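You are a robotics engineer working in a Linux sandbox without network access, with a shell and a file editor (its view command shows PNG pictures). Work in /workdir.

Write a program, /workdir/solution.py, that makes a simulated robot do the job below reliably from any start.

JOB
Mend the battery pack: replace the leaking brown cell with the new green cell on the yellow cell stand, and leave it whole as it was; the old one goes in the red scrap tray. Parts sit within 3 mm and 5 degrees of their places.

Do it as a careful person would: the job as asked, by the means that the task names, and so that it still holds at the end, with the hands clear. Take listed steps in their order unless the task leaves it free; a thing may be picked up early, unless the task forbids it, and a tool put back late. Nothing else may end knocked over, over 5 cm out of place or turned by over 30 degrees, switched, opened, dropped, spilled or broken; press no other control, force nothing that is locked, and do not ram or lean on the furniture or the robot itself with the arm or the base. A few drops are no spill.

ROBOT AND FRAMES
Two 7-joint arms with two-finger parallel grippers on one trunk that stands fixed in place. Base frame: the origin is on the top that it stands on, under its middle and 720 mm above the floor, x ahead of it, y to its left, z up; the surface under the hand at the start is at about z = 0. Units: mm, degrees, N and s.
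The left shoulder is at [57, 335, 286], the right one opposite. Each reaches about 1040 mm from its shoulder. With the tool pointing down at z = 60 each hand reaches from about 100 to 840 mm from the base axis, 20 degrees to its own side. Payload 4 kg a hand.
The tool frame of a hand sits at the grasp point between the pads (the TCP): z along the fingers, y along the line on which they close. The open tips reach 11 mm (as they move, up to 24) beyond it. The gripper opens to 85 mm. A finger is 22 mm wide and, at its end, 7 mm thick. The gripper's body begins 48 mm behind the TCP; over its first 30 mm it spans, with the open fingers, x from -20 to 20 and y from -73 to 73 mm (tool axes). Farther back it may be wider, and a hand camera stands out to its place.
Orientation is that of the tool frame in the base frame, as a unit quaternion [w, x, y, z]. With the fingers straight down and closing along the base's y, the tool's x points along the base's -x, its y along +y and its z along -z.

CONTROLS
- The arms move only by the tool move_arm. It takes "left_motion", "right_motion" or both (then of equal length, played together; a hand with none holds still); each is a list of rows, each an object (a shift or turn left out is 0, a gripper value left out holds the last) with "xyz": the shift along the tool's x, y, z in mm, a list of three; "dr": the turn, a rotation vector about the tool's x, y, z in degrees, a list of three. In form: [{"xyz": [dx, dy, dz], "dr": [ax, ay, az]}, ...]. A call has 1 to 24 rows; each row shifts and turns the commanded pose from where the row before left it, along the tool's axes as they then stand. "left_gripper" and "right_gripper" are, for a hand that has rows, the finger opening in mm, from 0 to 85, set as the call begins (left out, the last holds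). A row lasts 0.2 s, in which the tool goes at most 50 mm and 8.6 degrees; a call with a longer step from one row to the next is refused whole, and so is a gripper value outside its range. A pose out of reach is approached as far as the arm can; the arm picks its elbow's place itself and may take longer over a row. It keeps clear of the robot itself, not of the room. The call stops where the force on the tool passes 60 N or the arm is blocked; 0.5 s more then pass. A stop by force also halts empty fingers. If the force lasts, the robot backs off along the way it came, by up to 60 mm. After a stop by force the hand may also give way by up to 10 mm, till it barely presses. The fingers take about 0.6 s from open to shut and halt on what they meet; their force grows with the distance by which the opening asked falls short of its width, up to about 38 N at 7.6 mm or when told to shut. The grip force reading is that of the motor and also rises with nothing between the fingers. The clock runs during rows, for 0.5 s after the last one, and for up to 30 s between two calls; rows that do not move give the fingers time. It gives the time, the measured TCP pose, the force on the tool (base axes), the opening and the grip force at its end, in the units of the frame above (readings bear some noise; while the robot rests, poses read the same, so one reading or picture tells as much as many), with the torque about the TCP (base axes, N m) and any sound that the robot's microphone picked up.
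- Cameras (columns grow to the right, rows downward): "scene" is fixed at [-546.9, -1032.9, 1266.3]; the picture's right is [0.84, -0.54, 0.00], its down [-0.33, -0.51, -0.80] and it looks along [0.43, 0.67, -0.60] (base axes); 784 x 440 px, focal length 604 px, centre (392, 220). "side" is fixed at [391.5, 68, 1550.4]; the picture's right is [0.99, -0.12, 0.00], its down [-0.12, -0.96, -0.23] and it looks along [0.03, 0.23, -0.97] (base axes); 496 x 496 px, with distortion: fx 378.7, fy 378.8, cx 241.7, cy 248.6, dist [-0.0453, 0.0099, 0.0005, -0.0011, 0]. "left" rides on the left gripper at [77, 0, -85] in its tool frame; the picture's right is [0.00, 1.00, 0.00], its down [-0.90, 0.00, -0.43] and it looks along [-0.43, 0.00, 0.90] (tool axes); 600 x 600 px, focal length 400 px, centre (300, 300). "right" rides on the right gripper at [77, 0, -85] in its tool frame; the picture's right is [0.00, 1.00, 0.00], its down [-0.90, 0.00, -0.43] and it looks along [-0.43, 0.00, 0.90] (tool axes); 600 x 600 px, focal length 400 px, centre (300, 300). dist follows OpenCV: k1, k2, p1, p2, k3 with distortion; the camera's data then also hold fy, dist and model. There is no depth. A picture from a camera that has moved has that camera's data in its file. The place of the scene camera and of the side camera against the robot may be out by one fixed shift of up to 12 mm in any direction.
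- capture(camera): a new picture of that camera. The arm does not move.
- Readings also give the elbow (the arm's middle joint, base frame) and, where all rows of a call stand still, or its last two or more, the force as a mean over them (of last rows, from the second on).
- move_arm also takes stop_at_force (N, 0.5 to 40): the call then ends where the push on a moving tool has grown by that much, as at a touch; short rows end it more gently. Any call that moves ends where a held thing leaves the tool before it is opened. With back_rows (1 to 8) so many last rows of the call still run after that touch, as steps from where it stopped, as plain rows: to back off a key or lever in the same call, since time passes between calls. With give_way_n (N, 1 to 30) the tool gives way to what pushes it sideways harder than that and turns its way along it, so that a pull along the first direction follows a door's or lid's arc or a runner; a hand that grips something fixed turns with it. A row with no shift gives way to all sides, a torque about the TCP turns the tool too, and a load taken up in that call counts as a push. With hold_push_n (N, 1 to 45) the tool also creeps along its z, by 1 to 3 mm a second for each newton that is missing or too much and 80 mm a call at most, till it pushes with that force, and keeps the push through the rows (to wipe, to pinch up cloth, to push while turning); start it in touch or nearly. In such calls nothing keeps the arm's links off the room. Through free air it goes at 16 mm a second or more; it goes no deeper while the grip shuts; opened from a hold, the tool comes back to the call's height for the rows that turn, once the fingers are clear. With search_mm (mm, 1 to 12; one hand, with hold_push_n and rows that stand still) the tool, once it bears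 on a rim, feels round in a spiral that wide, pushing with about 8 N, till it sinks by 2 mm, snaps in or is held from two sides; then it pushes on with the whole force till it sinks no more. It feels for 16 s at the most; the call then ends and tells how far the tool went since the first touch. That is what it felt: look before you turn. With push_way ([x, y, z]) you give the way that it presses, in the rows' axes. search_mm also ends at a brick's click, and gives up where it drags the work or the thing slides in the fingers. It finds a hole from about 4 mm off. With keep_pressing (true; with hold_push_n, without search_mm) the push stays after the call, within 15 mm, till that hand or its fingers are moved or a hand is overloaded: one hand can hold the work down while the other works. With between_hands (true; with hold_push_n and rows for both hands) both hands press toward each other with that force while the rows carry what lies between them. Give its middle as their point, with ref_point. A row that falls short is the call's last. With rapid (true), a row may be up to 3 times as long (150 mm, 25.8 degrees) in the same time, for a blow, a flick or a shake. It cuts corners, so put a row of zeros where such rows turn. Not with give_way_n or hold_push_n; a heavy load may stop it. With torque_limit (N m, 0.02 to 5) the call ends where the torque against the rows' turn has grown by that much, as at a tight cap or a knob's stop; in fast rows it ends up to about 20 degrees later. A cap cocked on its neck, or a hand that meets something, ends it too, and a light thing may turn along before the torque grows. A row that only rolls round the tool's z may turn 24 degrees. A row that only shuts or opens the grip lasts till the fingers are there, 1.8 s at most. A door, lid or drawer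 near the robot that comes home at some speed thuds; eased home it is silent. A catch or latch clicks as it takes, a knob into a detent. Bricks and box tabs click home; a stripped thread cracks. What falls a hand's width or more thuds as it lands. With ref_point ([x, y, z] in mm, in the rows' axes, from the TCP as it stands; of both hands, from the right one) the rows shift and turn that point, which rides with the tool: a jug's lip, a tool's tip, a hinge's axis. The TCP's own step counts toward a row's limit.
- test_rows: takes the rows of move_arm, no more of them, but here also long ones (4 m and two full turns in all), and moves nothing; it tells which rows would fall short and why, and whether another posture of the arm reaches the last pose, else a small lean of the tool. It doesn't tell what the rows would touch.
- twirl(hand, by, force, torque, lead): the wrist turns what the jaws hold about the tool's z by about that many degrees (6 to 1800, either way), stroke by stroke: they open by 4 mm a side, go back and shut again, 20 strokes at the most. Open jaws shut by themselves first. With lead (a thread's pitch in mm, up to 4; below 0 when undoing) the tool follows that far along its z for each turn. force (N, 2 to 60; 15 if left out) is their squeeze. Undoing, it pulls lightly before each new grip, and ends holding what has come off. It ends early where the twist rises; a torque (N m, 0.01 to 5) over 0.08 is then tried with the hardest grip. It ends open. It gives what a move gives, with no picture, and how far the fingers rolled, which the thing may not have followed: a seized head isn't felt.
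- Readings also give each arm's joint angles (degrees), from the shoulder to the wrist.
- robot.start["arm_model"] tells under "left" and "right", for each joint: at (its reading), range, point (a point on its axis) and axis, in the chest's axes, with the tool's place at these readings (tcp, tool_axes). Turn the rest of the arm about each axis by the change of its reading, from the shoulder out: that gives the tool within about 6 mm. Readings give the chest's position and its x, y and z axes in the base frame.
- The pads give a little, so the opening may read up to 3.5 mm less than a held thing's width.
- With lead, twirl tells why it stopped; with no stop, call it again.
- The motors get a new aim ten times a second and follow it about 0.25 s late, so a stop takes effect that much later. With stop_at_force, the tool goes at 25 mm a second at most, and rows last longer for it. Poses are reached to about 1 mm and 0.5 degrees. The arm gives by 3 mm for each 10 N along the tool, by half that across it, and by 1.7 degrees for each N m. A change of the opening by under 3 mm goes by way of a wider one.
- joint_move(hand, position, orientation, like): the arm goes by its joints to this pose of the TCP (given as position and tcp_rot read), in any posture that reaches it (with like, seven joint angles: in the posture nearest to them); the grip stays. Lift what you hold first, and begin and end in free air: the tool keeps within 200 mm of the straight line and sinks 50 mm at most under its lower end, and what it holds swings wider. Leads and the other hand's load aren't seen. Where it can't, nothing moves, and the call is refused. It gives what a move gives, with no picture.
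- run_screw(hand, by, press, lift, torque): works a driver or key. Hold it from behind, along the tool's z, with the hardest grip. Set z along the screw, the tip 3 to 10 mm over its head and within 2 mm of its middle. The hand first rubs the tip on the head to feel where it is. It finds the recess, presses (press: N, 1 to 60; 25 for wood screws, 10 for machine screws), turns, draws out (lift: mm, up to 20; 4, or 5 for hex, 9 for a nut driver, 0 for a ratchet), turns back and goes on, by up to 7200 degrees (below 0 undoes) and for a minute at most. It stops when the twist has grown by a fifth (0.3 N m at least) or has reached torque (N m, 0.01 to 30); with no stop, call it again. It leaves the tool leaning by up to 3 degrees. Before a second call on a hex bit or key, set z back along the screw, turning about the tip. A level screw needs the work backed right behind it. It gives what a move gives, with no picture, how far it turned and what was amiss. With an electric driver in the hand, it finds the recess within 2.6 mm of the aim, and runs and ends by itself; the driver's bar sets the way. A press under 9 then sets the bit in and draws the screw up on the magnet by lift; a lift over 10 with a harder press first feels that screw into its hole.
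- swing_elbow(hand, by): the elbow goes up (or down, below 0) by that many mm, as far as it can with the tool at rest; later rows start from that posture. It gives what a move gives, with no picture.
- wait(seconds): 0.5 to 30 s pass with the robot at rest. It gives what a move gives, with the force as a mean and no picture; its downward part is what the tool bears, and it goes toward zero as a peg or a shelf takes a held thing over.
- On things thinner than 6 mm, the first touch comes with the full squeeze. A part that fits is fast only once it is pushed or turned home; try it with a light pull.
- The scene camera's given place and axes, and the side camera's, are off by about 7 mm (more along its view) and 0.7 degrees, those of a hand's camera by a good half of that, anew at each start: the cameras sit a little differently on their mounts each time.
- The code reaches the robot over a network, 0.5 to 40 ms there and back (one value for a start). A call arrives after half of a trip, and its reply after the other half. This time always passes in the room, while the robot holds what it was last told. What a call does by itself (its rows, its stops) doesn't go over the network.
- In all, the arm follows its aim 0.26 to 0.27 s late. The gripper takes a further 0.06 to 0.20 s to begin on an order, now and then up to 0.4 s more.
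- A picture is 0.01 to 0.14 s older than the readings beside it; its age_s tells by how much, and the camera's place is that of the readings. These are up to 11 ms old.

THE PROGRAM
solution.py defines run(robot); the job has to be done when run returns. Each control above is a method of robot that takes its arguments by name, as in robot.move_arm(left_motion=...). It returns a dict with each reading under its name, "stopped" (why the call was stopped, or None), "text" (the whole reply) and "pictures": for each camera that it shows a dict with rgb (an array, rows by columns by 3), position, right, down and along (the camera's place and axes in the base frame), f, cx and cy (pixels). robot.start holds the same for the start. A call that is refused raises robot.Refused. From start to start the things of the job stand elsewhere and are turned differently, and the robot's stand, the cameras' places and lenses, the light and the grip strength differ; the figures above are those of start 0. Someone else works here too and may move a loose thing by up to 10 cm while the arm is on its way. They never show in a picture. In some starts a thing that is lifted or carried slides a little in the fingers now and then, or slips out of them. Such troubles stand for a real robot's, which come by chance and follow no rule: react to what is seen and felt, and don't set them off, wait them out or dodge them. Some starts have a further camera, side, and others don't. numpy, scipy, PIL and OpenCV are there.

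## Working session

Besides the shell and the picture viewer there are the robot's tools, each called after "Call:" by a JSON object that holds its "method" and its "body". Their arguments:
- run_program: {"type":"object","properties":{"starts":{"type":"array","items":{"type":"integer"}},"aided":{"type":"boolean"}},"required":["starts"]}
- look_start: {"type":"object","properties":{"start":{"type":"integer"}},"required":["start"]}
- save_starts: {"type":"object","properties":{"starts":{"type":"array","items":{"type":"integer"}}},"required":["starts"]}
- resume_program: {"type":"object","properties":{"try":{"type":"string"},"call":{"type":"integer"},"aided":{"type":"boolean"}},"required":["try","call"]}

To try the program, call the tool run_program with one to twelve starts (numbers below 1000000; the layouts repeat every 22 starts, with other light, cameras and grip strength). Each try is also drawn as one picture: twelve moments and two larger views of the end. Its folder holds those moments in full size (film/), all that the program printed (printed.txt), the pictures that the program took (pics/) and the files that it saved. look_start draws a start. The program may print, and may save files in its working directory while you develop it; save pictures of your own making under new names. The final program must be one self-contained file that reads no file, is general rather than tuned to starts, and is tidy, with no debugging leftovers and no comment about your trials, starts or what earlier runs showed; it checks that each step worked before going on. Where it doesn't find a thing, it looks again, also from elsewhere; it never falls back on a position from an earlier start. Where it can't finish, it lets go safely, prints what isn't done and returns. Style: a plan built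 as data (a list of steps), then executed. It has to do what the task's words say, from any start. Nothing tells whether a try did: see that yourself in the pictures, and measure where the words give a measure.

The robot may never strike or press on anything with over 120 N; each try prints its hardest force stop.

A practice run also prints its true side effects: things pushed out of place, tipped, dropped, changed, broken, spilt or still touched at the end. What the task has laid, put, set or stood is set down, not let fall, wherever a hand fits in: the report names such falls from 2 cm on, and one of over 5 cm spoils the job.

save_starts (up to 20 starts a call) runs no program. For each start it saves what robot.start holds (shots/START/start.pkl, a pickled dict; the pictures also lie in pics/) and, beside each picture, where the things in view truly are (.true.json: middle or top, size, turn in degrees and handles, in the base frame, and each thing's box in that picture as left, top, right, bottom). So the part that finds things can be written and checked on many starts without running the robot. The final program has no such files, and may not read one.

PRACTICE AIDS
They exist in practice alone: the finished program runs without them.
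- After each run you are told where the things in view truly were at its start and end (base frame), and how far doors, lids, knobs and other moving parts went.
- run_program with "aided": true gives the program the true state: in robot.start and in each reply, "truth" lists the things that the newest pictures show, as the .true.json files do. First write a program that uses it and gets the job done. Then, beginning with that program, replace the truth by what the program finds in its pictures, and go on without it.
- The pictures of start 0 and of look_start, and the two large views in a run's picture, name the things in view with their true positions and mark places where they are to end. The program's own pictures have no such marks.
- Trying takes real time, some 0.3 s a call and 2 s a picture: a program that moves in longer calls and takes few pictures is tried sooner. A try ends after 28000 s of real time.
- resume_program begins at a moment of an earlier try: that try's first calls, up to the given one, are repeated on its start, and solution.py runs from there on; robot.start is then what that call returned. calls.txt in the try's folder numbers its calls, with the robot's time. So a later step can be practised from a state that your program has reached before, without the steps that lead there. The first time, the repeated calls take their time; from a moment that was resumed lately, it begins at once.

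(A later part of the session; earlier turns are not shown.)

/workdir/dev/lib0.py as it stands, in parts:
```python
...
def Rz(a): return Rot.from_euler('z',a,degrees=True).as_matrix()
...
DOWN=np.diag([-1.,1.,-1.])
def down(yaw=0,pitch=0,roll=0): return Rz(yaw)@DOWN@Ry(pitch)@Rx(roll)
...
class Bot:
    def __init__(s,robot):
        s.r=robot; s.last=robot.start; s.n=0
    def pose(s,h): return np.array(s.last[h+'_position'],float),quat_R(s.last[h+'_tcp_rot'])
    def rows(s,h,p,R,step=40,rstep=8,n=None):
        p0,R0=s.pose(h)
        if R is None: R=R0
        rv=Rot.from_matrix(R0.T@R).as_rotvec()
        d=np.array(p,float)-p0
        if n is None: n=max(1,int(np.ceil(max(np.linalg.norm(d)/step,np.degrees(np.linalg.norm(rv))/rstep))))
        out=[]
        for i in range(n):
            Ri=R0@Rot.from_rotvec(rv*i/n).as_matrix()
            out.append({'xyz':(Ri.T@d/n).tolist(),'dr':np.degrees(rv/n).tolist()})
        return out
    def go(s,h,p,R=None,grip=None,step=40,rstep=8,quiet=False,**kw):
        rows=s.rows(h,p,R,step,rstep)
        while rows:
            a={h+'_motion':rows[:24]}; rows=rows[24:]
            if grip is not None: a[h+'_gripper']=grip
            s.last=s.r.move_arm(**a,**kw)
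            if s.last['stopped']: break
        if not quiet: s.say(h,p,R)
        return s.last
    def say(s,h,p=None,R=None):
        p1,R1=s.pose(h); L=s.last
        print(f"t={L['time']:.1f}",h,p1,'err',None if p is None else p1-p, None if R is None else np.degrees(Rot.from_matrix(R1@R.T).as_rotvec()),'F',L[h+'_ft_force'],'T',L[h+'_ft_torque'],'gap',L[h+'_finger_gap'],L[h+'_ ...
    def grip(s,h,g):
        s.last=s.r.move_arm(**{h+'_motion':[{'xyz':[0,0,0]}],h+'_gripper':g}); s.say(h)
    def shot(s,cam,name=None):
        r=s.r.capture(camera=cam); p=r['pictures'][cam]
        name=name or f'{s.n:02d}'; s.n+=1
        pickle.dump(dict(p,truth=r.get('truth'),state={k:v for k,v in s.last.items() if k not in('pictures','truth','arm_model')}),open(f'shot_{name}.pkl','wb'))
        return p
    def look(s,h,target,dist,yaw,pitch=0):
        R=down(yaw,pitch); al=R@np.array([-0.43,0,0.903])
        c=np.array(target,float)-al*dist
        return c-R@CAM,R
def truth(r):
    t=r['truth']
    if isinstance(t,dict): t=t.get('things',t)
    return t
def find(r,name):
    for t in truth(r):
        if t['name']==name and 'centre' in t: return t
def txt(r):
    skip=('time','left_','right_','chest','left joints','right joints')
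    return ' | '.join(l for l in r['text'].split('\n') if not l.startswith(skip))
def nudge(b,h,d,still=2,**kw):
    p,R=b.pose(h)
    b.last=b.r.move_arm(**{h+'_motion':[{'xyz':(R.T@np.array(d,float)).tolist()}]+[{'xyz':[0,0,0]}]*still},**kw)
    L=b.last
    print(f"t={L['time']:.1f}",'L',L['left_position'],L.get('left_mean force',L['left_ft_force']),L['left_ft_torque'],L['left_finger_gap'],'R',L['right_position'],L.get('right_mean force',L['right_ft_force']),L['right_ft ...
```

Call:
{"method": "run_program", "body": {"starts": [20], "aided": true}}

```text
start 20: the program ran to its end; ended at 42 s after 37 calls; force stops 0; side effects: bp case is still touched; bp cover is still touched; picture: runs/005_start20/film.png
truly, at the start (base frame, mm): battery pack case middle [143.0, 125.0, 39.0], turned -83.0 degrees; green cell middle [217.0, -34.0, 33.0], turned 70.0 degrees; pack cover middle [141.0, 143.0, 61.0], turned -83.0 degrees; red scrap tray top [60.0, -170.0, 3.0], turned -90.0 degrees; leaflet middle [399.0, 87.0, 133.0], turned -84.0 degrees; soldering station switch middle [764.0, 669.0, 47.0], slid to 0.0 (shut 0.0, open 8.0); yellow cell stand middle [180.0, -125.0, 10.0], turned -90.0 degrees; soldering station plug middle [774.0, 500.0, 20.0], turned 90.0 degrees; soldering station middle [788.0, 635.0, 12.0], turned -180.0 degrees; soldering heat dial middle [808.0, 667.0, 48.0], turned to 0.0 degrees (shut 0.0, open 120.0); soldering station cord middle [818.0, 516.0, 38.0]
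truly, at the end (base frame, mm): battery pack case middle [143.0, 127.0, 39.0], turned -83.0 degrees; green cell middle [135.0, 190.0, 37.0], turned -83.0 degrees; green cell middle [138.0, 167.0, 37.0], turned -83.0 degrees; green cell middle [140.0, 145.0, 37.0], turned -83.0 degrees; green cell middle [217.0, -34.0, 33.0], turned 70.0 degrees; green cell middle [146.0, 99.0, 37.0], turned -83.0 degrees; blue contact board middle [141.0, 145.0, 76.0], turned -83.0 degrees; pack cover middle [140.0, 146.0, 134.0], turned -83.0 degrees; leaking brown cell middle [143.0, 122.0, 37.0], turned -83.0 degrees; red scrap tray top [60.0, -170.0, 3.0], turned -90.0 degrees; yellow cell stand middle [180.0, -125.0, 10.0], turned -90.0 degrees; spares drawer middle [56.0, 120.0, -164.0], slid to 0.0 (shut 0.0, open 280.0); red scrap tray middle [60.0, -170.0, 12.0], turned -90.0 degrees; leaflet middle [399.0, 87.0, 133.0], turned -84.0 degrees
truly, parts that move: soldering station switch slides from 0 (shut) to 8 (open) mm: 0 at the start, 0 to 0 on the way, 0 at the end; soldering heat dial turns from 0 (shut) to 120 (open) degrees: 0 at the start, 0 to 0 on the way, 0 at the end; spares drawer slides from 0 (shut) to 280 (open) mm: 0 at the start, 0 to 0 on the way, 0 at the end
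09, -0.1] 35.8 head pan, tilt: [21.0, 68.8] | heard: pop
t=27.6 L [141.2, 140.6, 101.6] [-0.44, -0.03, -0.65] [0.04, -0.04, -0.01] 41.9 R [152.1, 49.0, 25.3] [-0.92, -0.69, 12.09] [-0.09, 0.15, 0.12] 35.8 head pan, tilt: [21.0, 68.8]
t=28.7 L [141.3, 140.4, 103.2] [-0.03, 0.49, -0.36] [-0.01, -0.02, -0.03] 41.9 R [152.2, 49.1, 25.3] [-1.31, -0.52, 12.31] [-0.29, 0.08, 0.06] 35.8 head pan, tilt: [21.0, 68.8]
t=29.8 L [141.2, 140.6, 105.0] [0.18, 0.17, -0.76] [-0.01, 0.03, -0.02] 41.9 R [152.2, 49.2, 25.3] [-0.71, 0.08, 12.21] [0.27, 0.13, -0.06] 35.8 head pan, tilt: [21.0, 68.8]
t=30.9 L [141.2, 141.1, 107.2] [0.05, 0.04, -0.2] [0.0, 0.01, -0.01] 41.9 R [152.2, 49.3, 25.3] [-0.57, -0.06, 12.21] [0.12, 0.14, -0.12] 35.8 head pan, tilt: [21.0, 68.8]
t=32.1 L [140.4, 140.5, 109.2] [-0.02, 0.04, -0.38] [-0.03, 0.0, 0.01] 41.9 R [152.3, 49.3, 25.3] [-0.99, 0.08, 12.31] [0.13, 0.18, -0.13] 35.8 head pan, tilt: [21.0, 68.8]
t=33.2 L [140.6, 140.8, 111.3] [-0.47, 0.18, -0.54] [0.01, 0.01, -0.01] 41.9 R [152.3, 49.4, 25.3] [-0.41, -0.35, 12.62] [0.13, 0.17, -0.15] 35.8 head pan, tilt: [21.0, 68.8]
t=34.3 L [140.7, 140.8, 113.3] [0.17, -0.12, -0.62] [-0.02, 0.02, 0.01] 41.9 R [152.3, 49.4, 25.3] [-0.83, -0.25, 12.12] [0.16, 0.19, -0.11] 35.8 head pan, tilt: [21.0, 68.8]
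t=35.4 L [140.6, 140.6, 115.1] [0.17, -0.08, -0.52] [0.02, -0.01, 0.0] 41.9 R [152.4, 49.4, 25.3] [-0.66, 0.2, 12.2] [0.14, 0.16, -0.16] 35.8 head pan, tilt: [21.0, 68.8]
t=36.5 L [141.0, 140.9, 117.5] [-0.2, 0.57, -0.68] [0.0, 0.03, -0.01] 41.9 R [152.4, 49.4, 25.3] [-0.7, 0.51, 12.42] [-0.26, 0.08, 0.06] 35.8 head pan, tilt: [21.0, 68.8]
t=37.7 L [141.2, 140.9, 119.0] [-0.01, 0.28, -0.58] [-0.01, -0.02, 0.01] 41.9 R [152.4, 49.4, 25.3] [-1.04, 0.06, 12.26] [-0.31, 0.08, 0.05] 35.8 head pan, tilt: [21.0, 68.8]
t=38.8 L [141.1, 141.1, 120.9] [0.57, 0.3, -0.38] [0.01, 0.01, 0.0] 41.9 R [152.4, 49.4, 25.3] [-0.3, 0.0, 12.12] [-0.3, 0.08, -0.01] 35.8 head pan, tilt: [21.0, 68.8]
t=39.9 L [141.1, 140.8, 123.2] [0.0, 0.14, -0.75] [0.01, -0.02, 0.01] 41.9 R [152.5, 49.4, 25.3] [-0.42, 0.29, 11.88] [-0.09, 0.13, -0.06] 35.8 head pan, tilt: [21.0, 68.8]
t=41.0 L [141.1, 140.8, 124.9] [-0.05, 0.11, -0.72] [-0.02, 0.03, 0.03] 41.9 R [152.5, 49.3, 25.3] [-0.48, 0.52, 12.24] [-0.28, 0.06, 0.0] 35.8 head pan, tilt: [21.0, 68.8]
t=42.0 left [140.6 141.9 171.2] err [-0.4 -1.1  1.2] [0.07 0.25 0.22] F [0.4, -0.5, -0.2] T [-0.02, -0.01, 0.02] gap 41.9 25.9 J [48.1, -1.3, -17.3, 137.2, -1.0, 44.2, -162.0] stop None {}
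```

```bash
cd /workdir; head -14 runs/005_start20/printed.txt; ls runs/005_start20/pics/*.png | xargs -n1 basename | tr '\n' ' '; cat > dev/sm.py <<'E'
import sys,pickle,numpy as np,cv2
from PIL import Image
run=sys.argv[1]; cols=int(sys.argv[2]); sc=float(sys.argv[3])
ims=[]
for n in sys.argv[4:]:
    im=pickle.load(open(f'{run}/shot_{n}.pkl','rb'))['rgb']
    im=cv2.resize(im,None,fx=sc,fy=sc,interpolation=cv2.INTER_AREA if sc<1 else cv2.INTER_CUBIC)
    cv2.putText(im,n,(4,16),0,0.5,(255,255,0),1); ims.append(im)
H=max(i.shape[0] for i in ims);W=max(i.shape[1] for i in ims)
ims=[np.pad(i,((0,H-i.shape[0]),(0,W-i.shape[1]),(0,0))) for i in ims]
while len(ims)%cols: ims.append(np.zeros_like(ims[0]))
Image.fromarray(np.vstack([np.hstack(ims[i:i+cols]) for i in range(0,len(ims),cols)])).save('dev/m.png')
E
python3 dev/sm.py runs/005_start20 3 0.8 01 03 04 05 09 07
```

```text
t=1.5 left [400.5 559.4 381. ] err [ 0.5 -0.6  1. ] [ 0.11 -0.11  0.  ] F [0.7, -0.1, -1.0] T [0.01, -0.01, -0.01] gap 84.9 0.2 J [-15.9, 13.3, 24.4, 78.5, -5.5, 89.2, -140.2] stop None {}
t=2.6 right [328.6 -50.5 380.2] err [-1.4 -0.5  0.2] [ 0.23 -0.11  0.11] F [-0.7, 1.2, 0.1] T [0.01, 0.03, 0.02] gap 85.6 0.0 J [44.8, 9.9, -1.3, 82.0, 0.2, 87.8, 134.0] stop None {}
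t=4.2 right [200.3 -49.2 300. ] err [0.3 0.8 0. ] [-0.34  0.11 -0.34] F [0.6, 0.5, -0.2] T [-0.04, 0.05, 0.03] gap 85.6 0.0 J [53.7, 2.5, -10.0, 105.4, 0.4, 72.4, 115.9] stop None {}
t=7.3 right [158.5   9.5 159.9] err [ 1.05  0.49 -0.1 ] [-0.01  0.16  0.22] F [-1.0, 0.3, 1.1] T [-0.04, -0.01, 0.03] gap 55.2 0.0 J [34.9, 26.7, -52.2, 115.0, 26.8, 51.1, 175.7] stop None {}
t=9.1 right [156.4  11.6  90.8] err [-0.75  0.17  0.16] [ 0.14 -0.12 -0.1 ] F [-0.4, 0.3, 0.7] T [0.0, -0.01, -0.03] gap 55.2 0.2 J [47.0, 24.6, -16.3, 145.0, 39.2, -15.1, 176.3] stop None {}
t=12.8 right [152.3  46.9  22.7] err [-0.28 -1.81  2.7 ] [0.11 0.01 0.02] F [-0.7, -1.9, 6.7] T [-0.04, 0.1, 0.01] gap 56.1 2.0 J [71.0, 39.7, 8.9, 142.6, 38.8, -33.0, 173.2] stop None {}
t=14.2 right [151.7  47.4  25.4] err None None F [-2.0, -4.3, 14.7] T [-0.01, 0.12, 0.06] gap 35.8 25.4 J [70.8, 39.0, 8.5, 142.5, 39.4, -32.2, 172.8] stop None {}
t=17.0 left [201.2 250.9 378. ] err [ 1.2  0.9 -2. ] [ 0.18 -0.19  0.12] F [0.6, -0.2, -0.1] T [-0.01, -0.03, -0.03] gap 84.9 0.0 J [5.9, -21.9, -12.5, 109.2, -4.4, 92.2, -157.7] stop None {}
t=18.9 left [140.2 142.7 201.6] err [-0.8 -0.3  1.6] [-0.09  0.08 -0.35] F [-0.5, -0.7, -0.6] T [0.04, 0.02, -0.01] gap 65.3 0.1 J [20.6, -6.8, -40.2, 132.9, -5.7, 52.5, -153.9] stop None {}
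t=23.6 left [140.9 140.5  98. ] err [-0.1 -2.5 23. ] [-0.02  0.32  0.22] F [-0.5, -0.1, -0.5] T [0.04, 0.02, 0.0] gap 65.3 0.0 J [49.2, 13.1, -19.8, 145.0, 10.5, 23.2, -175.4] stop None {}
t=25.3 left [140.7 140.4  98.1] err None None F [-0.4, -0.2, 0.2] T [-0.03, 0.01, 0.01] gap 41.9 25.7 J [49.2, 13.0, -19.9, 145.0, 10.5, 23.3, -175.4] stop None {}
t=26.4 L [141.3, 140.9, 99.5] [-1.11, -0.34, -1.03] [-0.02, 0.07, 0.04] 41.9 R [152.1, 48.9, 25.3] [-1.06, -0.9, 12.53] [-0.34, 0.09, -0.1] 35.8 head pan, tilt: [21.0, 68.8] | heard: pop
t=27.6 L [141.2, 140.6, 101.6] [-0.44, -0.03, -0.65] [0.04, -0.04, -0.01] 41.9 R [152.1, 49.0, 25.3] [-0.92, -0.69, 12.09] [-0.09, 0.15, 0.12] 35.8 head pan, tilt: [21.0, 68.8]
t=28.7 L [141.3, 140.4, 103.2] [-0.03, 0.49, -0.36] [-0.01, -0.02, -0.03] 41.9 R [152.2, 49.1, 25.3] [-1.31, -0.52, 12.31] [-0.29, 0.08, 0.06] 35.8 head pan, tilt: [21.0, 68.8]
000_left.png 000_right.png 000_scene.png 000_side.png 007_right.png 010_right.png 015_left.png 017_left.png 020_side.png 021_scene.png 038_right.png 041_side.png 042_scene.png 043_right.png 044_left.png 
```

View /workdir/dev/m.png

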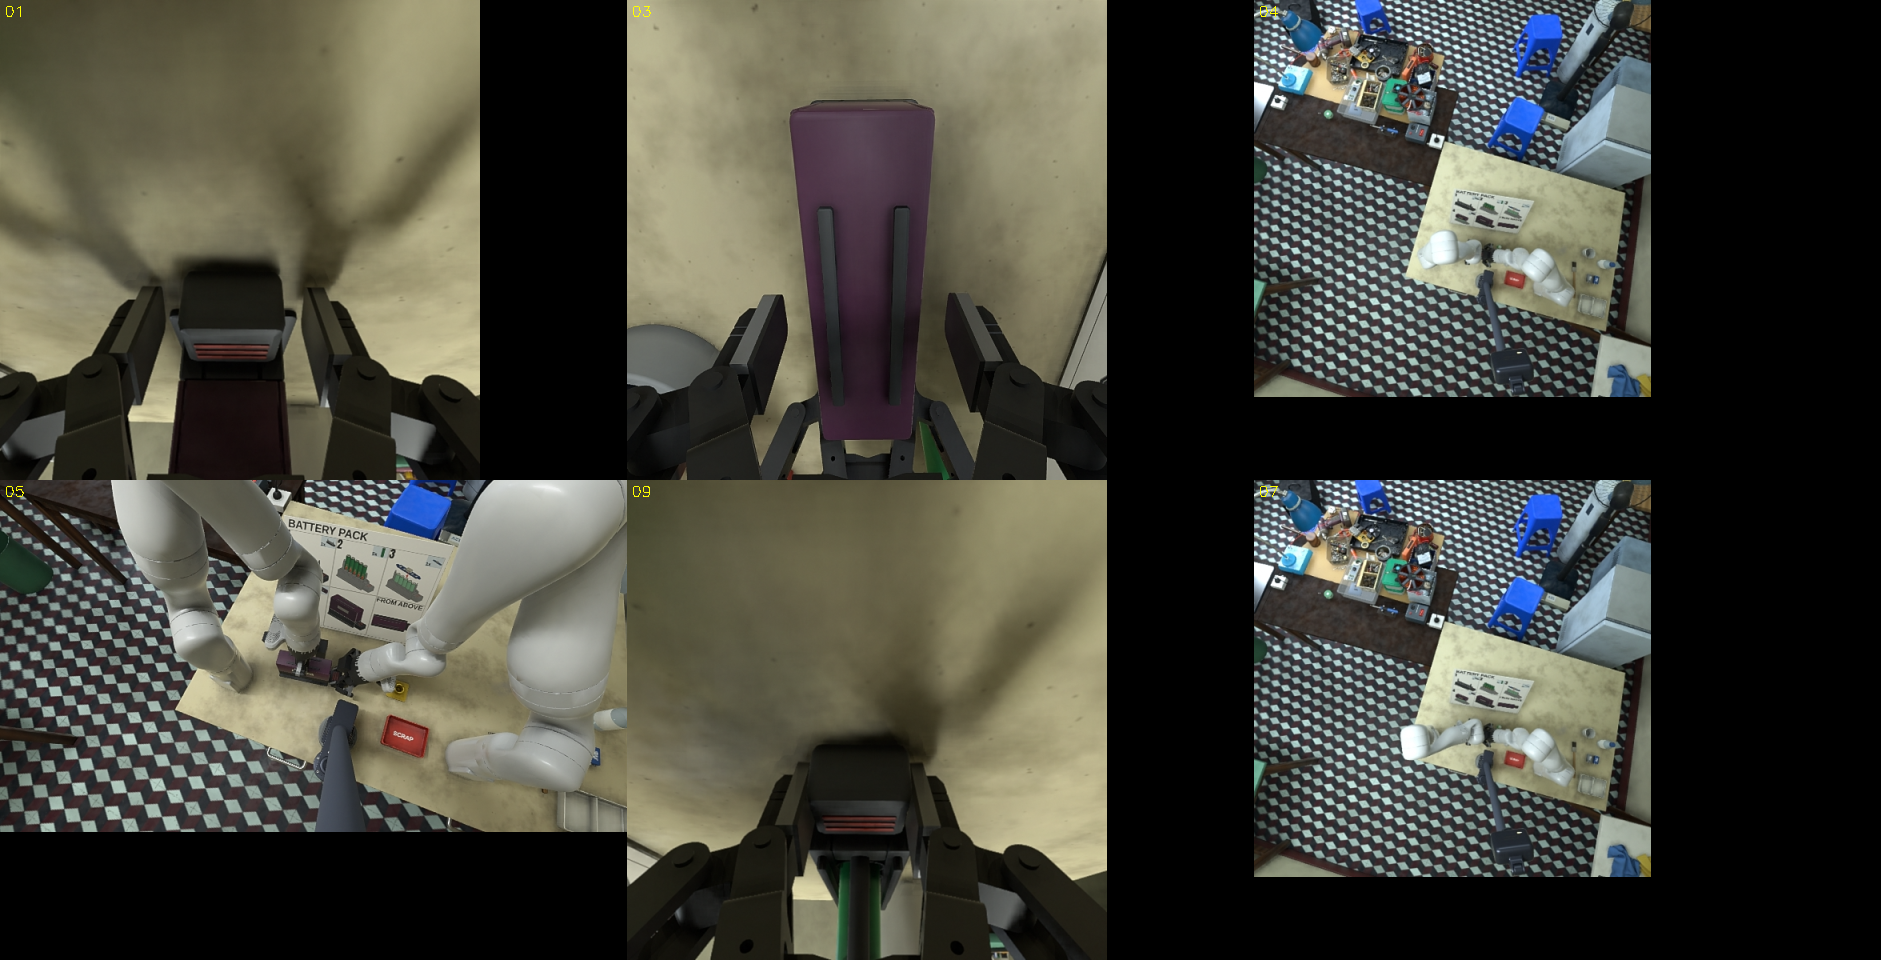

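```bash
cd /workdir; cat > dev/e4.py <<'E'
def run(robot):
    b=Bot(robot)
    Z=np.array([0,0,1.])
    b.go('left',[400,400,400],down(0))
    b.go('right',[330,-150,380],down(0))
    b.go('right',[220,-100,250],down(0))
    def raw(rows,**kw):
        b.last=robot.move_arm(right_motion=rows,**kw); p,R=b.pose('right'); print(b.last['time'],p,np.degrees(Rot.from_matrix(R@DOWN.T).as_rotvec()),b.last['right_joint angles'])
    print('still')
    for i in range(4): raw([{'xyz':[0,0,0]}])
    print('tiny x')
    for i in range(10): raw([{'xyz':[-0.3,0,0]}])
    print('tiny back')
    for i in range(10): raw([{'xyz':[0.3,0,0]}])
    print('big and back')
    for d in ([0,40,0],[0,-40,0],[40,0,0],[-40,0,0],[0,0,40],[0,0,-40]):
        raw([{'xyz':d}]*2); raw([{'xyz':[0,0,0]}]); raw([{'xyz':[0,0,0]}]*3)
    print(robot.test_rows(right_motion=[{'xyz':[100,-80,200]}])['text'])
    r=robot.test_rows(right_motion=[{'xyz':[100,0,0]},{'xyz':[100,100,0]},{'xyz':[0,0,100]}]); print(r)
    r=robot.test_rows(right_motion=[{'xyz':[10,0,0]}]); print(r)
    print([x for x in dir(robot) if not x.startswith('_')])
E
cat dev/lib0.py dev/e4.py > solution.py
```

```text
(no output)
```

Call:
{"method": "run_program", "body": {"starts": [19]}}

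```text
start 19: the program ran to its end; ended at 40 s after 48 calls; force stops 0; side effects: none; picture: runs/006_start19/film.png
truly, at the start (base frame, mm): battery pack case middle [201.0, 35.0, 39.0], turned -94.0 degrees; green cell middle [219.0, 166.0, 33.0], turned -70.0 degrees; pack cover middle [202.0, 52.0, 61.0], turned -94.0 degrees; red scrap tray top [60.0, -170.0, 3.0], turned -90.0 degrees; leaflet middle [402.0, 101.0, 133.0], turned -81.0 degrees; yellow cell stand middle [180.0, -125.0, 10.0], turned -90.0 degrees; soldering station plug middle [774.0, 500.0, 20.0], turned 90.0 degrees
truly, at the end (base frame, mm): battery pack case middle [201.0, 35.0, 39.0], turned -94.0 degrees; green cell middle [219.0, 166.0, 33.0], turned -70.0 degrees; pack cover middle [202.0, 52.0, 61.0], turned -94.0 degrees; red scrap tray top [60.0, -170.0, 3.0], turned -90.0 degrees; yellow cell stand middle [180.0, -125.0, 10.0], turned -90.0 degrees; red scrap tray middle [60.0, -170.0, 12.0], turned -90.0 degrees; leaflet middle [402.0, 101.0, 133.0], turned -81.0 degrees
truly, parts that move: spares drawer slides from 0 (shut) to 280 (open) mm: 0 at the start, 0 to 0 on the way, 0 at the end
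24.9 -20.5 247.8] [0. 0. 0.] [26.6, 13.9, -42.9, 106.4, 10.5, 63.7, 106.7]
25.2 [224.2 -18.9 247.7] [0. 0. 0.] [26.9, 14.1, -42.9, 106.2, 10.7, 63.8, 106.4]
26.3 [224.3 -18.9 247.7] [0. 0. 0.] [26.8, 14.1, -42.9, 106.2, 10.7, 63.8, 106.4]
27.3 [ 222.9 -100.6  249.8] [ 0.23 -0.11  0.  ] [13.6, 1.9, -41.3, 116.5, 1.3, 61.9, 124.5]
28.0 [222.6 -99.7 249.7] [-0.11  0.11  0.11] [13.9, 2.3, -41.5, 116.3, 1.6, 62.1, 124.0]
29.1 [222.6 -99.7 249.6] [-0.11  0.11  0.11] [13.9, 2.3, -41.4, 116.3, 1.6, 62.1, 124.0]
30.0 [141.8 -99.4 250.7] [-0.11 -0.23  0.11] [18.7, -5.3, -46.6, 120.9, -4.2, 62.8, 116.9]
30.8 [142.1 -99.3 250.7] [-0.11  0.11  0.11] [18.7, -5.2, -46.4, 120.9, -4.3, 62.9, 117.2]
31.9 [142.1 -99.3 250.7] [-0.11  0.11  0.11] [18.7, -5.2, -46.4, 120.9, -4.3, 62.9, 117.2]
32.9 [222.9 -96.8 250.8] [0.   0.34 0.11] [14.7, 2.7, -41.0, 115.7, 1.8, 62.5, 123.5]
33.7 [222.  -96.2 250.6] [-0.11  0.11  0.11] [14.9, 2.6, -41.1, 115.8, 1.9, 62.4, 123.2]
34.8 [222.  -96.2 250.6] [-0.11  0.11  0.11] [14.9, 2.6, -41.1, 115.8, 1.9, 62.4, 123.2]
35.7 [219.4 -97.7 172.6] [-0.23  0.23  0.11] [19.8, 11.6, -40.7, 125.4, 10.3, 46.4, 113.1]
36.4 [219.6 -97.9 172.7] [-0.11  0.11  0.11] [19.6, 11.5, -40.7, 125.5, 10.3, 46.3, 113.2]
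37.5 [219.6 -97.8 172.7] [-0.11  0.11  0.11] [19.6, 11.5, -40.7, 125.5, 10.3, 46.3, 113.2]
38.5 [ 221.  -100.4  255. ] [0.11 0.   0.11] [13.3, 1.3, -41.6, 115.9, 0.9, 63.0, 124.8]
39.2 [ 220.8 -100.3  254.3] [-0.11  0.11  0.11] [13.4, 1.6, -41.7, 115.8, 1.1, 63.1, 124.6]
40.3 [ 220.8 -100.4  254.3] [-0.11  0.11  0.11] [13.4, 1.6, -41.7, 115.8, 1.1, 63.1, 124.6]
right hand would fall short: row 1 (row 1: joint 4 at its end (1 is at the shoulder); short by 69.0 mm and 0.0 degrees; no clear posture reaches the last pose from here; it does with the tool turned by [-15.0, 0.0, 0.0] degrees about the base axes)
{'stopped': None, 'text': "right hand would fall short: row 2, 3 (row 2: the arm would meet the robot's body; short by 32.0 mm and 0.0 degrees; no clear posture reaches the last pose from here; it does with the tool turned by [-30.0, 0.0, 0.0] degrees about the base axes)", 'right hand would fall short': "row 2, 3 (row 2: the arm would meet the robot's body; short by 32.0 mm and 0.0 degrees; no clear posture reaches the last pose from here; it does with the tool turned by [-30.0, 0.0, 0.0] degrees about the base axes)", 'pictures': {}}
{'stopped': None, 'text': 'every row is in reach', 'every row is in reach': '', 'pictures': {}}
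['Refused', 'start']
```

```bash
cd /workdir; cat runs/006*/printed.txt | cut -c1-900
```

```text
t=1.8 left [401.8 400.4 401.2] err [1.8 0.4 1.2] [-0.23 -0.11  0.  ] F [-1.2, 0.3, 0.1] T [-0.03, 0.0, -0.03] gap 85.3 0.2 J [110.2, -40.4, 67.1, 85.8, 38.7, 107.7, 144.6] stop None {}
t=3.1 right [ 326.9 -150.4  380.5] err [-3.1 -0.4  0.5] [ 0.   -0.23 -0.11] F [0.1, -0.5, -0.7] T [-0.02, 0.01, 0.0] gap 85.1 0.0 J [4.6, 2.0, -30.1, 91.3, 1.1, 86.8, 145.1] stop None {}
t=4.7 right [ 221.  -100.5  249.7] err [ 1.  -0.5 -0.3] [-0.11  0.    0.  ] F [-0.2, 0.2, -0.9] T [-0.02, 0.01, -0.01] gap 85.1 0.1 J [15.4, 1.9, -40.0, 116.5, 1.4, 62.1, 124.0] stop None {}
still
5.5 [ 221.4 -100.4  249.9] [0. 0. 0.] [15.3, 1.8, -39.9, 116.5, 1.4, 62.1, 124.2]
6.2 [ 221.4 -100.4  249.9] [0. 0. 0.] [15.3, 1.9, -39.9, 116.5, 1.4, 62.1, 124.1]
6.9 [ 221.4 -100.4  249.9] [0. 0. 0.] [15.3, 1.9, -39.9, 116.5, 1.4, 62.1, 124.1]
7.6 [ 221.4 -100.4  249.9] [0. 0. 0.] [15.3, 1.9, -39.9, 116.5, 1.4, 62.1, 124.1]
tiny x
8.3 [222.1 -99.6 249.9] [0. 0. 0.] [15.4, 2.0, -40.0, 116.4, 1.5, 62.1, 124.0]
9.1 [222.2 -99.7 249.9] [0. 0. 0.] [15.4, 2.0, -40.0, 116.4, 1.5, 62.1, 124.0]
9.8 [222.2 -99.7 249.9] [0. 0. 0.] [15.4, 2.0, -40.0, 116.4, 1.5, 62.1, 124.0]
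10.5 [223.5 -99.3 250. ] [0. 0. 0.] [15.4, 2.2, -39.9, 116.2, 1.6, 62.1, 124.0]
11.2 [ 224.5 -100.   249.8] [0. 0. 0.] [15.2, 2.2, -39.8, 116.2, 1.6, 62.1, 124.2]
11.9 [224.4 -99.7 250.9] [0. 0. 0.] [15.2, 2.1, -39.8, 116.1, 1.5, 62.3, 124.3]
12.7 [ 225.  -100.3  249.8] [0. 0. 0.] [15.1, 2.2, -39.7, 116.2, 1.6, 62.1, 124.4]
13.4 [224.1 -99.9 249.8] [0. 0. 0.] [15.3, 2.2, -39.8, 116.3, 1.6, 62.0, 124.2]
14.1 [224.1 -99.9 249.8] [0. 0. 0.] [15.3, 2.2, -39.8, 116.3, 1.6, 62.0, 124.2]
14.8 [224.9 -99.  250.6] [0. 0. 0.] [15.3, 2.3, -39.8, 116.0, 1.7, 62.2, 124.1]
tiny back
15.6 [224.9 -99.1 250.6] [0. 0. 0.] [15.3, 2.3, -39.8, 116.0, 1.7, 62.2, 124.1]
16.3 [223.8 -98.7 249.7] [0. 0. 0.] [15.5, 2.4, -39.9, 116.1, 1.8, 62.0, 123.8]
17.0 [224.8 -99.2 249.5] [0. 0. 0.] [15.3, 2.4, -39.8, 116.2, 1.7, 62.0, 124.0]
17.7 [224.8 -99.2 249.6] [0. 0. 0.] [15.3, 2.4, -39.8, 116.2, 1.7, 62.0, 124.0]
18.4 [ 224.2 -100.1  249.3] [0. 0. 0.] [15.3, 2.2, -39.8, 116.3, 1.6, 62.0, 124.2]
19.2 [223.3 -99.4 250.6] [0. 0. 0.] [15.3, 2.1, -39.9, 116.2, 1.5, 62.2, 124.1]
19.9 [223.3 -99.5 250.5] [0. 0. 0.] [15.3, 2.1, -39.9, 116.2, 1.5, 62.2, 124.1]
20.6 [223.5 -99.4 249.3] [0. 0. 0.] [15.4, 2.2, -39.9, 116.3, 1.6, 62.0, 124.0]
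21.3 [222.4 -98.8 249.2] [0. 0. 0.] [15.5, 2.2, -40.0, 116.3, 1.6, 62.0, 123.8]
22.0 [221.8 -99.7 249.3] [0. 0. 0.] [15.4, 2.0, -39.9, 116.5, 1.5, 61.9, 124.0]
big and back
23.7 [224.9 -20.5 247.8] [0. 0. 0.] [26.6, 13.9, -42.9, 106.4, 10.5, 63.7, 106.7]
25.2 [224.2 -18.9 247.7] [0. 0. 0.] [26.9, 14.1, -42.9, 106.2, 10.7, 63.8, 106.4]
26.3 [224.3 -18.9 247.7] [0. 0. 0.] [26.8, 14.1, -42.9, 106.2, 10.7, 63.8, 106.4]
27.3 [ 222.9 -100.6  249.8] [ 0.23 -0.11  0.  ] [13.6, 1.9, -41.3, 116.5, 1.3, 61.9, 124.5]
28.0 [222.6 -99.7 249.7] [-0.11  0.11  0.11] [13.9, 2.3, -41.5, 116.3, 1.6, 62.1, 124.0]
29.1 [222.6 -99.7 249.6] [-0.11  0.11  0.11] [13.9, 2.3, -41.4, 116.3, 1.6, 62.1, 124.0]
30.0 [141.8 -99.4 250.7] [-0.11 -0.23  0.11] [18.7, -5.3, -46.6, 120.9, -4.2, 62.8, 116.9]
30.8 [142.1 -99.3 250.7] [-0.11  0.11  0.11] [18.7, -5.2, -46.4, 120.9, -4.3, 62.9, 117.2]
31.9 [142.1 -99.3 250.7] [-0.11  0.11  0.11] [18.7, -5.2, -46.4, 120.9, -4.3, 62.9, 117.2]
32.9 [222.9 -96.8 250.8] [0.   0.34 0.11] [14.7, 2.7, -41.0, 115.7, 1.8, 62.5, 123.5]
33.7 [222.  -96.2 250.6] [-0.11  0.11  0.11] [14.9, 2.6, -41.1, 115.8, 1.9, 62.4, 123.2]
34.8 [222.  -96.2 250.6] [-0.11  0.11  0.11] [14.9, 2.6, -41.1, 115.8, 1.9, 62.4, 123.2]
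35.7 [219.4 -97.7 172.6] [-0.23  0.23  0.11] [19.8, 11.6, -40.7, 125.4, 10.3, 46.4, 113.1]
36.4 [219.6 -97.9 172.7] [-0.11  0.11  0.11] [19.6, 11.5, -40.7, 125.5, 10.3, 46.3, 113.2]
37.5 [219.6 -97.8 172.7] [-0.11  0.11  0.11] [19.6, 11.5, -40.7, 125.5, 10.3, 46.3, 113.2]
38.5 [ 221.  -100.4  255. ] [0.11 0.   0.11] [13.3, 1.3, -41.6, 115.9, 0.9, 63.0, 124.8]
39.2 [ 220.8 -100.3  254.3] [-0.11  0.11  0.11] [13.4, 1.6, -41.7, 115.8, 1.1, 63.1, 124.6]
40.3 [ 220.8 -100.4  254.3] [-0.11  0.11  0.11] [13.4, 1.6, -41.7, 115.8, 1.1, 63.1, 124.6]
right hand would fall short: row 1 (row 1: joint 4 at its end (1 is at the shoulder); short by 69.0 mm and 0.0 degrees; no clear posture reaches the last pose from here; it does with the tool turned by [-15.0, 0.0, 0.0] degrees about the base axes)
{'stopped': None, 'text': "right hand would fall short: row 2, 3 (row 2: the arm would meet the robot's body; short by 32.0 mm and 0.0 degrees; no clear posture reaches the last pose from here; it does with the tool turned by [-30.0, 0.0, 0.0] degrees about the base axes)", 'right hand would fall short': "row 2, 3 (row 2: the arm would meet the robot's body; short by 32.0 mm and 0.0 degrees; no clear posture reaches the last pose from here; it does with the tool turned by [-30.0, 0.0, 0.0] degrees about the base axes)", 'pictures': {}}
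{'stopped': None, 'text': 'every row is in reach', 'every row is in reach': '', 'pictures': {}}
['Refused', 'start']
```

```bash
cd /workdir; cat > dev/e4.py <<'E'
def run(robot):
    b=Bot(robot)
    b.go('left',[400,400,400],down(0),quiet=True)
    b.go('right',[330,-150,380],down(0),quiet=True)
    b.go('right',[220,-100,280],down(0),quiet=True)
    b.last=robot.move_arm(right_motion=[{'xyz':[0,0,0]}]*2)
    cmd=b.pose('right')[0]
    def raw(ds,**kw):
        nonlocal cmd
        rows=[{'xyz':(DOWN.T@np.array(d,float)).tolist()} for d in ds]
        cmd=cmd+np.sum(ds,0)
        b.last=robot.move_arm(right_motion=rows,**kw); p,R=b.pose('right'); return p-cmd
    S=[[0,0,0]]*2
    dirs=[np.array(d,float) for d in ([0,1,0],[0,-1,0],[-1,0,0],[1,0,0],[0,0,-1],[0,0,1])]
    print('A: 2x40, then tiny x3')
    for d in dirs: print(raw([d*40]*2+S),raw([d*0.3]+S),raw([d*0.3]+S),raw([d*0.3]+S),raw([d*0.3]+S))
    print('B: 16x5, then 2mm x2')
    for d in dirs: print(raw([d*5]*16+S),raw([d*2]+S),raw([d*2]+S))
    print('C: 2x40 + small rows')
    for d in dirs: print(raw([d*40]*2+[d*2,d,d*0.5,d*0.3]+S),raw([d*5]+S),raw([d*5]+S))
    print('D: 20')
    for d in dirs: print(raw([d*20]+S),raw([d*10]+S),raw([d*10]+S))
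    print('E: 20 with stop')
    for d in dirs: print(raw([d*4]*5+S,stop_at_force=5),raw([d*2]*5+S,stop_at_force=5),raw([d*1]*10+S,stop_at_force=5))
E
cat dev/lib0.py dev/e4.py > solution.py
```

```text
(no output)
```

Call:
{"method": "run_program", "body": {"starts": [19], "aided": true}}

```text
start 19: the program ran to its end; ended at 166 s after 106 calls; force stops 0; side effects: none; picture: runs/007_start19/film.png
truly, at the start (base frame, mm): battery pack case middle [201.0, 35.0, 39.0], turned -94.0 degrees; green cell middle [219.0, 166.0, 33.0], turned -70.0 degrees; pack cover middle [202.0, 52.0, 61.0], turned -94.0 degrees; red scrap tray top [60.0, -170.0, 3.0], turned -90.0 degrees; leaflet middle [402.0, 101.0, 133.0], turned -81.0 degrees; yellow cell stand middle [180.0, -125.0, 10.0], turned -90.0 degrees; soldering station plug middle [774.0, 500.0, 20.0], turned 90.0 degrees
truly, at the end (base frame, mm): battery pack case middle [201.0, 35.0, 39.0], turned -94.0 degrees; green cell middle [219.0, 166.0, 33.0], turned -70.0 degrees; pack cover middle [202.0, 52.0, 61.0], turned -94.0 degrees; red scrap tray top [60.0, -170.0, 3.0], turned -90.0 degrees; yellow cell stand middle [180.0, -125.0, 10.0], turned -90.0 degrees; red scrap tray middle [60.0, -170.0, 12.0], turned -90.0 degrees; leaflet middle [402.0, 101.0, 133.0], turned -81.0 degrees
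truly, parts that move: spares drawer slides from 0 (shut) to 280 (open) mm: 0 at the start, 0 to 0 on the way, 0 at the end
A: 2x40, then tiny x3
[-1.   2.3  1.8] [0.5 1.3 1.6] [1.2 0.3 2.4] [1.1 1.3 2.6] [0.3 0.3 2.8]
[0.3 2.7 2. ] [1.  2.4 2. ] [1.2 1.4 3.1] [1.6 0.3 3. ] [1.6 0.7 3. ]
[0.3 2.5 5.4] [0.  1.6 4.6] [0.3 1.6 4.6] [0.7 1.6 4.6] [0.8 1.9 3.4]
[-0.2  0.7  1.2] [0.3 0.1 2.2] [1.5 0.2 2. ] [1.2 0.2 2. ] [0.9 0.2 2. ]
[1.3 1.8 3.2] [1.3 1.9 2.8] [0.7 1.  3. ] [0.6 1.2 2.2] [0.6 1.2 2.5]
[0.8 0.3 1.7] [0.9 0.2 1.4] [2.1 0.3 1.9] [2.1 0.3 1.7] [1.9 0.2 2.6]
B: 16x5, then 2mm x2
[1.4 0.1 3.1] [ 0.7 -0.5  2.9] [0.6 0.5 2.8]
[2.2 1.5 2.5] [2.2 1.4 2.2] [1.5 1.2 2.7]
[ 1.2 -0.   2.1] [ 1.6 -0.3  2.3] [2.  1.1 3. ]
[ 0.5 -0.2  2.4] [ 0.3 -0.   2.4] [0.2 0.5 2.3]
[1.3 0.6 2.8] [1.2 0.7 2.8] [1.3 0.6 2.9]
[0.8 0.2 3.6] [0.1 0.7 3.4] [0.6 1.3 3.3]
C: 2x40 + small rows
[ 1.9 -0.9  3.5] [ 1.8 -0.2  2.8] [ 1.9 -0.3  3.3]
[1.1 0.2 1.9] [1.  0.7 2.4] [1.1 0.1 2.3]
[ 1.1 -0.1  2.2] [ 2.2 -0.4  3.3] [2.2 1.1 3.1]
[3.  1.3 3.7] [2.  0.2 3.6] [1.8 0.6 3.4]
[2.  0.3 3.1] [1.2 0.6 2.2] [ 1.  -0.   2.6]
[1.9 0.9 3.1] [1.3 0.5 3. ] [2.2 0.1 2.7]
D: 20
[ 2.7 -0.   1.9] [ 1.5 -0.9  1.5] [0.8 0.3 1.7]
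[-0.4  0.8  2.6] [ 0.  -0.   2.6] [-0.1  0.3  3. ]
[ 1.5 -0.9  3.3] [ 1.2 -0.7  4.2] [ 1.2 -0.2  3.9]
[ 1.5 -1.6  2.9] [ 2.  -1.3  3. ] [3.  0.5 3. ]
[ 1.8 -0.   4.3] [2.1 0.3 3.2] [ 3.2 -0.5  3.5]
[ 3.  -0.5  4.3] [ 2.5 -0.1  4.6] [ 2.3 -0.1  3.9]
E: 20 with stop
[ 1.3 -0.8  2.7] [1.9 1.1 3. ] [1.5 1.4 2.4]
[1.9 1.6 3.1] [2.1 1.3 2.6] [ 1.9 -0.4  3.6]
[2.4 0.2 3.3] [ 0.2 -0.2  2.3] [1.9 0.6 3.1]
[1.6 0.3 2.4] [1.3 1.4 2.2] [1.  0.3 2.3]
[1.3 0.8 2.2] [1.7 0.5 4. ] [1.  0.4 3.7]
[1.1 0.8 2.8] [0.7 0.6 2.4] [1.8 1.2 2.7]
```

```bash
cd /workdir; head -12 runs/007*/printed.txt | cut -c1-900
```

```text
A: 2x40, then tiny x3
[-1.   2.3  1.8] [0.5 1.3 1.6] [1.2 0.3 2.4] [1.1 1.3 2.6] [0.3 0.3 2.8]
[0.3 2.7 2. ] [1.  2.4 2. ] [1.2 1.4 3.1] [1.6 0.3 3. ] [1.6 0.7 3. ]
[0.3 2.5 5.4] [0.  1.6 4.6] [0.3 1.6 4.6] [0.7 1.6 4.6] [0.8 1.9 3.4]
[-0.2  0.7  1.2] [0.3 0.1 2.2] [1.5 0.2 2. ] [1.2 0.2 2. ] [0.9 0.2 2. ]
[1.3 1.8 3.2] [1.3 1.9 2.8] [0.7 1.  3. ] [0.6 1.2 2.2] [0.6 1.2 2.5]
[0.8 0.3 1.7] [0.9 0.2 1.4] [2.1 0.3 1.9] [2.1 0.3 1.7] [1.9 0.2 2.6]
B: 16x5, then 2mm x2
[1.4 0.1 3.1] [ 0.7 -0.5  2.9] [0.6 0.5 2.8]
[2.2 1.5 2.5] [2.2 1.4 2.2] [1.5 1.2 2.7]
[ 1.2 -0.   2.1] [ 1.6 -0.3  2.3] [2.  1.1 3. ]
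[ 0.5 -0.2  2.4] [ 0.3 -0.   2.4] [0.2 0.5 2.3]
```

```bash
cd /workdir; python3 - <<'E'
s=open('dev/lib0.py').read()
s=s.replace("s.r=robot; s.last=robot.start; s.n=0","s.r=robot; s.last=robot.start; s.n=0; s.cmd={h:s.pose(h) for h in ('left','right')}")
s=s.replace("        p0,R0=s.pose(h)\n        if R is None","        p0,R0=s.cmd[h]\n        if R is None")
s=s.replace("""        if not quiet: s.say(h,p,R)
""","""        m=s.pose(h)
        if s.last['stopped'] or np.linalg.norm(m[0]-p)>6 or 'hold_push_n' in kw: s.cmd[h]=m
        else: s.cmd[h]=(np.array(p,float),s.cmd[h][1] if R is None else R)
        if not quiet: s.say(h,p,R)
""")
s=s.replace("""'stop',L['stopped'],{k:v for k,v in L.items() if 'sound' in k})""","""'stop',L['stopped'],txt(L))""")
s=s.replace("'right joints')","'right joints','head pan')")
s+='''
def push(b,h,n,way=None,rows=3,**kw):
    p,R=b.pose(h)
    if way is not None: kw['push_way']=(R.T@np.array(way,float)).tolist()
    b.last=b.r.move_arm(**{h+'_motion':[{'xyz':[0,0,0]}]*rows},hold_push_n=n,**kw); b.cmd[h]=b.pose(h); b.say(h)
'''
open('dev/lib0.py','w').write(s)
E
cat > dev/e5.py <<'E'
def run(robot):
    b=Bot(robot)
    c=find(robot.start,'pack cover'); C=np.array(c['centre']); C[2]=0; a=c['yaw']; u=Rz(a)@[1,0,0]; Z=np.array([0,0,1.])
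    b.go('left',[400,330,400],down(0))
    b.go('right',[330,-120,380],down(0))
    b.go('right',[230,-100,300],down(0),grip=0)
    N=C+u*96
    R=down(a+180,-20)
    b.go('right',N+u*40+Z*180,down(a+180))
    b.go('right',N+Z*70+u*9,R); b.shot('right')
    b.go('right',N+Z*30+u*9,R,stop_at_force=5,step=4)
    push(b,'right',15,[0,0,-1],keep_pressing=True)
    b.go('left',[230,200,380],down(-40))
    b.go('left',C+Z*200,down(a),grip=65); b.shot('left')
    b.go('left',C+Z*80,down(a),stop_at_force=8); b.shot('left')
    b.grip('left',0)
    nudge(b,'left',[0,0,0])
    for f in (2,2,2,2,2,2,2,2):
        b.go('left',b.pose('left')[0]+Z*6,None,step=0.5,stop_at_force=f); nudge(b,'left',[0,0,0])
        if b.pose('left')[0][2]>87: break
    b.go('left',C+Z*180,down(a)); b.shot('side'); b.shot('scene'); b.shot('right'); b.shot('left')
    P=np.array([110,60,0])
    b.go('left',[230,200,300],down(a))
    b.go('right',N+Z*160+u*9,R,grip=85)
    for yaw,pitch,off in ((a+180,0,0),(a+180,20,0),(a+90,0,0),(a+90,20,0),(a+135,0,0)):
        p,R=b.look('right',C+Z*70,170 if pitch==0 else 180,yaw,pitch)
        b.go('right',p,R); b.shot('right')
    print(truth(b.r.capture(camera='right')))
E
cat dev/lib0.py dev/e5.py > solution.py
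```

```text
(no output)
```

Call:
{"method": "run_program", "body": {"starts": [19], "aided": true}}

```text
start 19: the program ran to its end; ended at 36 s after 35 calls; force stops 0; side effects: none; picture: runs/008_start19/film.png
truly, at the start (base frame, mm): battery pack case middle [201.0, 35.0, 39.0], turned -94.0 degrees; green cell middle [219.0, 166.0, 33.0], turned -70.0 degrees; pack cover middle [202.0, 52.0, 61.0], turned -94.0 degrees; red scrap tray top [60.0, -170.0, 3.0], turned -90.0 degrees; leaflet middle [402.0, 101.0, 133.0], turned -81.0 degrees; yellow cell stand middle [180.0, -125.0, 10.0], turned -90.0 degrees; soldering station plug middle [774.0, 500.0, 20.0], turned 90.0 degrees
truly, at the end (base frame, mm): battery pack case middle [201.0, 35.0, 39.0], turned -94.0 degrees; green cell middle [219.0, 166.0, 33.0], turned -70.0 degrees; pack cover middle [202.0, 52.0, 61.0], turned -94.0 degrees; red scrap tray top [60.0, -170.0, 3.0], turned -90.0 degrees; leaflet middle [402.0, 101.0, 133.0], turned -81.0 degrees; yellow cell stand middle [180.0, -125.0, 10.0], turned -90.0 degrees; red scrap tray middle [60.0, -170.0, 12.0], turned -90.0 degrees; spares drawer middle [56.0, 120.0, -164.0], slid to 0.0 (shut 0.0, open 280.0)
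truly, parts that move: spares drawer slides from 0 (shut) to 280 (open) mm: 0 at the start, 0 to 0 on the way, 0 at the end
.3, 0.4, 0.9] T [0.02, -0.02, 0.04] gap 0.2 34.1 J [146.8, -49.3, 46.0, 119.3, 33.5, 97.7, 166.6] stop None 
t=27.9 right [193.  -53.9 158.2] err [-1.68 -1.16 -1.8 ] [-0.05 -0.33 -0.17] F [-0.4, 0.0, 0.1] T [0.02, 0.03, 0.0] gap 84.7 0.0 J [-11.2, 18.1, -77.1, 139.2, 30.4, 20.1, 176.4] stop None 
t=29.2 right [200.2  56.9 136.1] err [-2.07  1.01 -2.41] [0.08 0.08 0.03] F [-0.8, 0.6, -0.8] T [0.02, 0.03, -0.02] gap 84.7 0.0 J [32.7, 39.3, -57.2, 106.5, 39.5, 56.6, 158.6] stop None 
t=30.2 right [201.3  65.4 140. ] err [ -2.52 -12.68  -3.  ] [12.01 -0.95  0.04] F [-0.6, -0.3, 0.4] T [-0.01, -0.01, 0.02] gap 84.7 0.2 J [38.9, 43.8, -55.0, 96.7, 37.2, 68.9, 160.5] stop None right hand out of reach, approached as far as the arm can: row 2 (row 2: the arm would meet the other arm; short by 5.0 mm and 5.0 degrees)
t=33.1 right [205.6  50.  139.1] err [-0.29 -1.73  0.59] [-0.01 -0.23 -0.24] F [0.3, 0.0, 0.6] T [-0.02, -0.03, -0.01] gap 84.7 0.0 J [45.0, 29.8, -34.0, 107.6, 21.8, 49.1, 85.8] stop None 
t=34.2 right [228.   48.6 142.9] err [-0.08 -1.58 -0.1 ] [-0.08 -0.3   0.29] F [0.4, 0.3, 0.0] T [0.02, 0.02, -0.02] gap 84.7 0.1 J [27.4, 39.5, -41.6, 97.9, 8.0, 58.8, 108.0] stop None 
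t=36.2 right [205.1  52.5 139.2] err [ 0.16 -2.06  0.69] [-0.21 -0.08 -0.14] F [-0.7, 0.3, 0.4] T [-0.01, 0.02, 0.0] gap 84.7 0.1 J [37.9, 33.8, -45.9, 106.7, 30.3, 52.6, 122.6] stop None 
[{'name': 'battery pack case', 'centre': [201.0, 35.0, 39.0], 'size': [181.0, 58.0, 78.0], 'yaw': -94.0, 'tilt': 0, 'foot_top_z': [0.0, 78.0]}, {'name': 'green cell', 'centre': [219.0, 166.0, 33.0], 'size': [18.0, 18.0, 65.0], 'yaw': -70.0, 'tilt': 0, 'foot_top_z': [0.0, 65.0]}, {'name': 'pack cover', 'centre': [202.0, 52.0, 61.0], 'size': [146.0, 42.0, 62.0], 'yaw': -94.0, 'tilt': 0, 'foot_top_z': [30.0, 92.0]}, {'name': 'red scrap tray', 'top': [60.0, -170.0, 3.0], 'size': [100.0, 70.0], 'yaw': -90.0}, {'name': 'leaflet', 'centre': [402.0, 101.0, 133.0], 'size': [420.0, 193.0, 265.0], 'yaw': -81.0, 'tilt': 0, 'foot_top_z': [0.0, 265.0]}, {'name': 'yellow cell stand', 'centre': [180.0, -125.0, 10.0], 'size': [56.0, 56.0, 20.0], 'yaw': -90.0, 'tilt': 0, 'foot_top_z': [0.0, 20.0]}, {'name': 'red scrap tray', 'centre': [60.0, -170.0, 12.0], 'size': [110.0, 80.0, 24.0], 'yaw': -90.0, 'tilt': 0, 'foot_top_z': [0.0, 24.0]}, {'name': 'spares drawer', 'centre': [56.0, 120.0, -164.0], 'handles': [[-115.0, 120.0, -130.0]], 'moves': 'slides', 'axis': [-1.0, 0.0, 0.0], 'now': 0.0, 'shut_open': [0.0, 280.0]}]
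```

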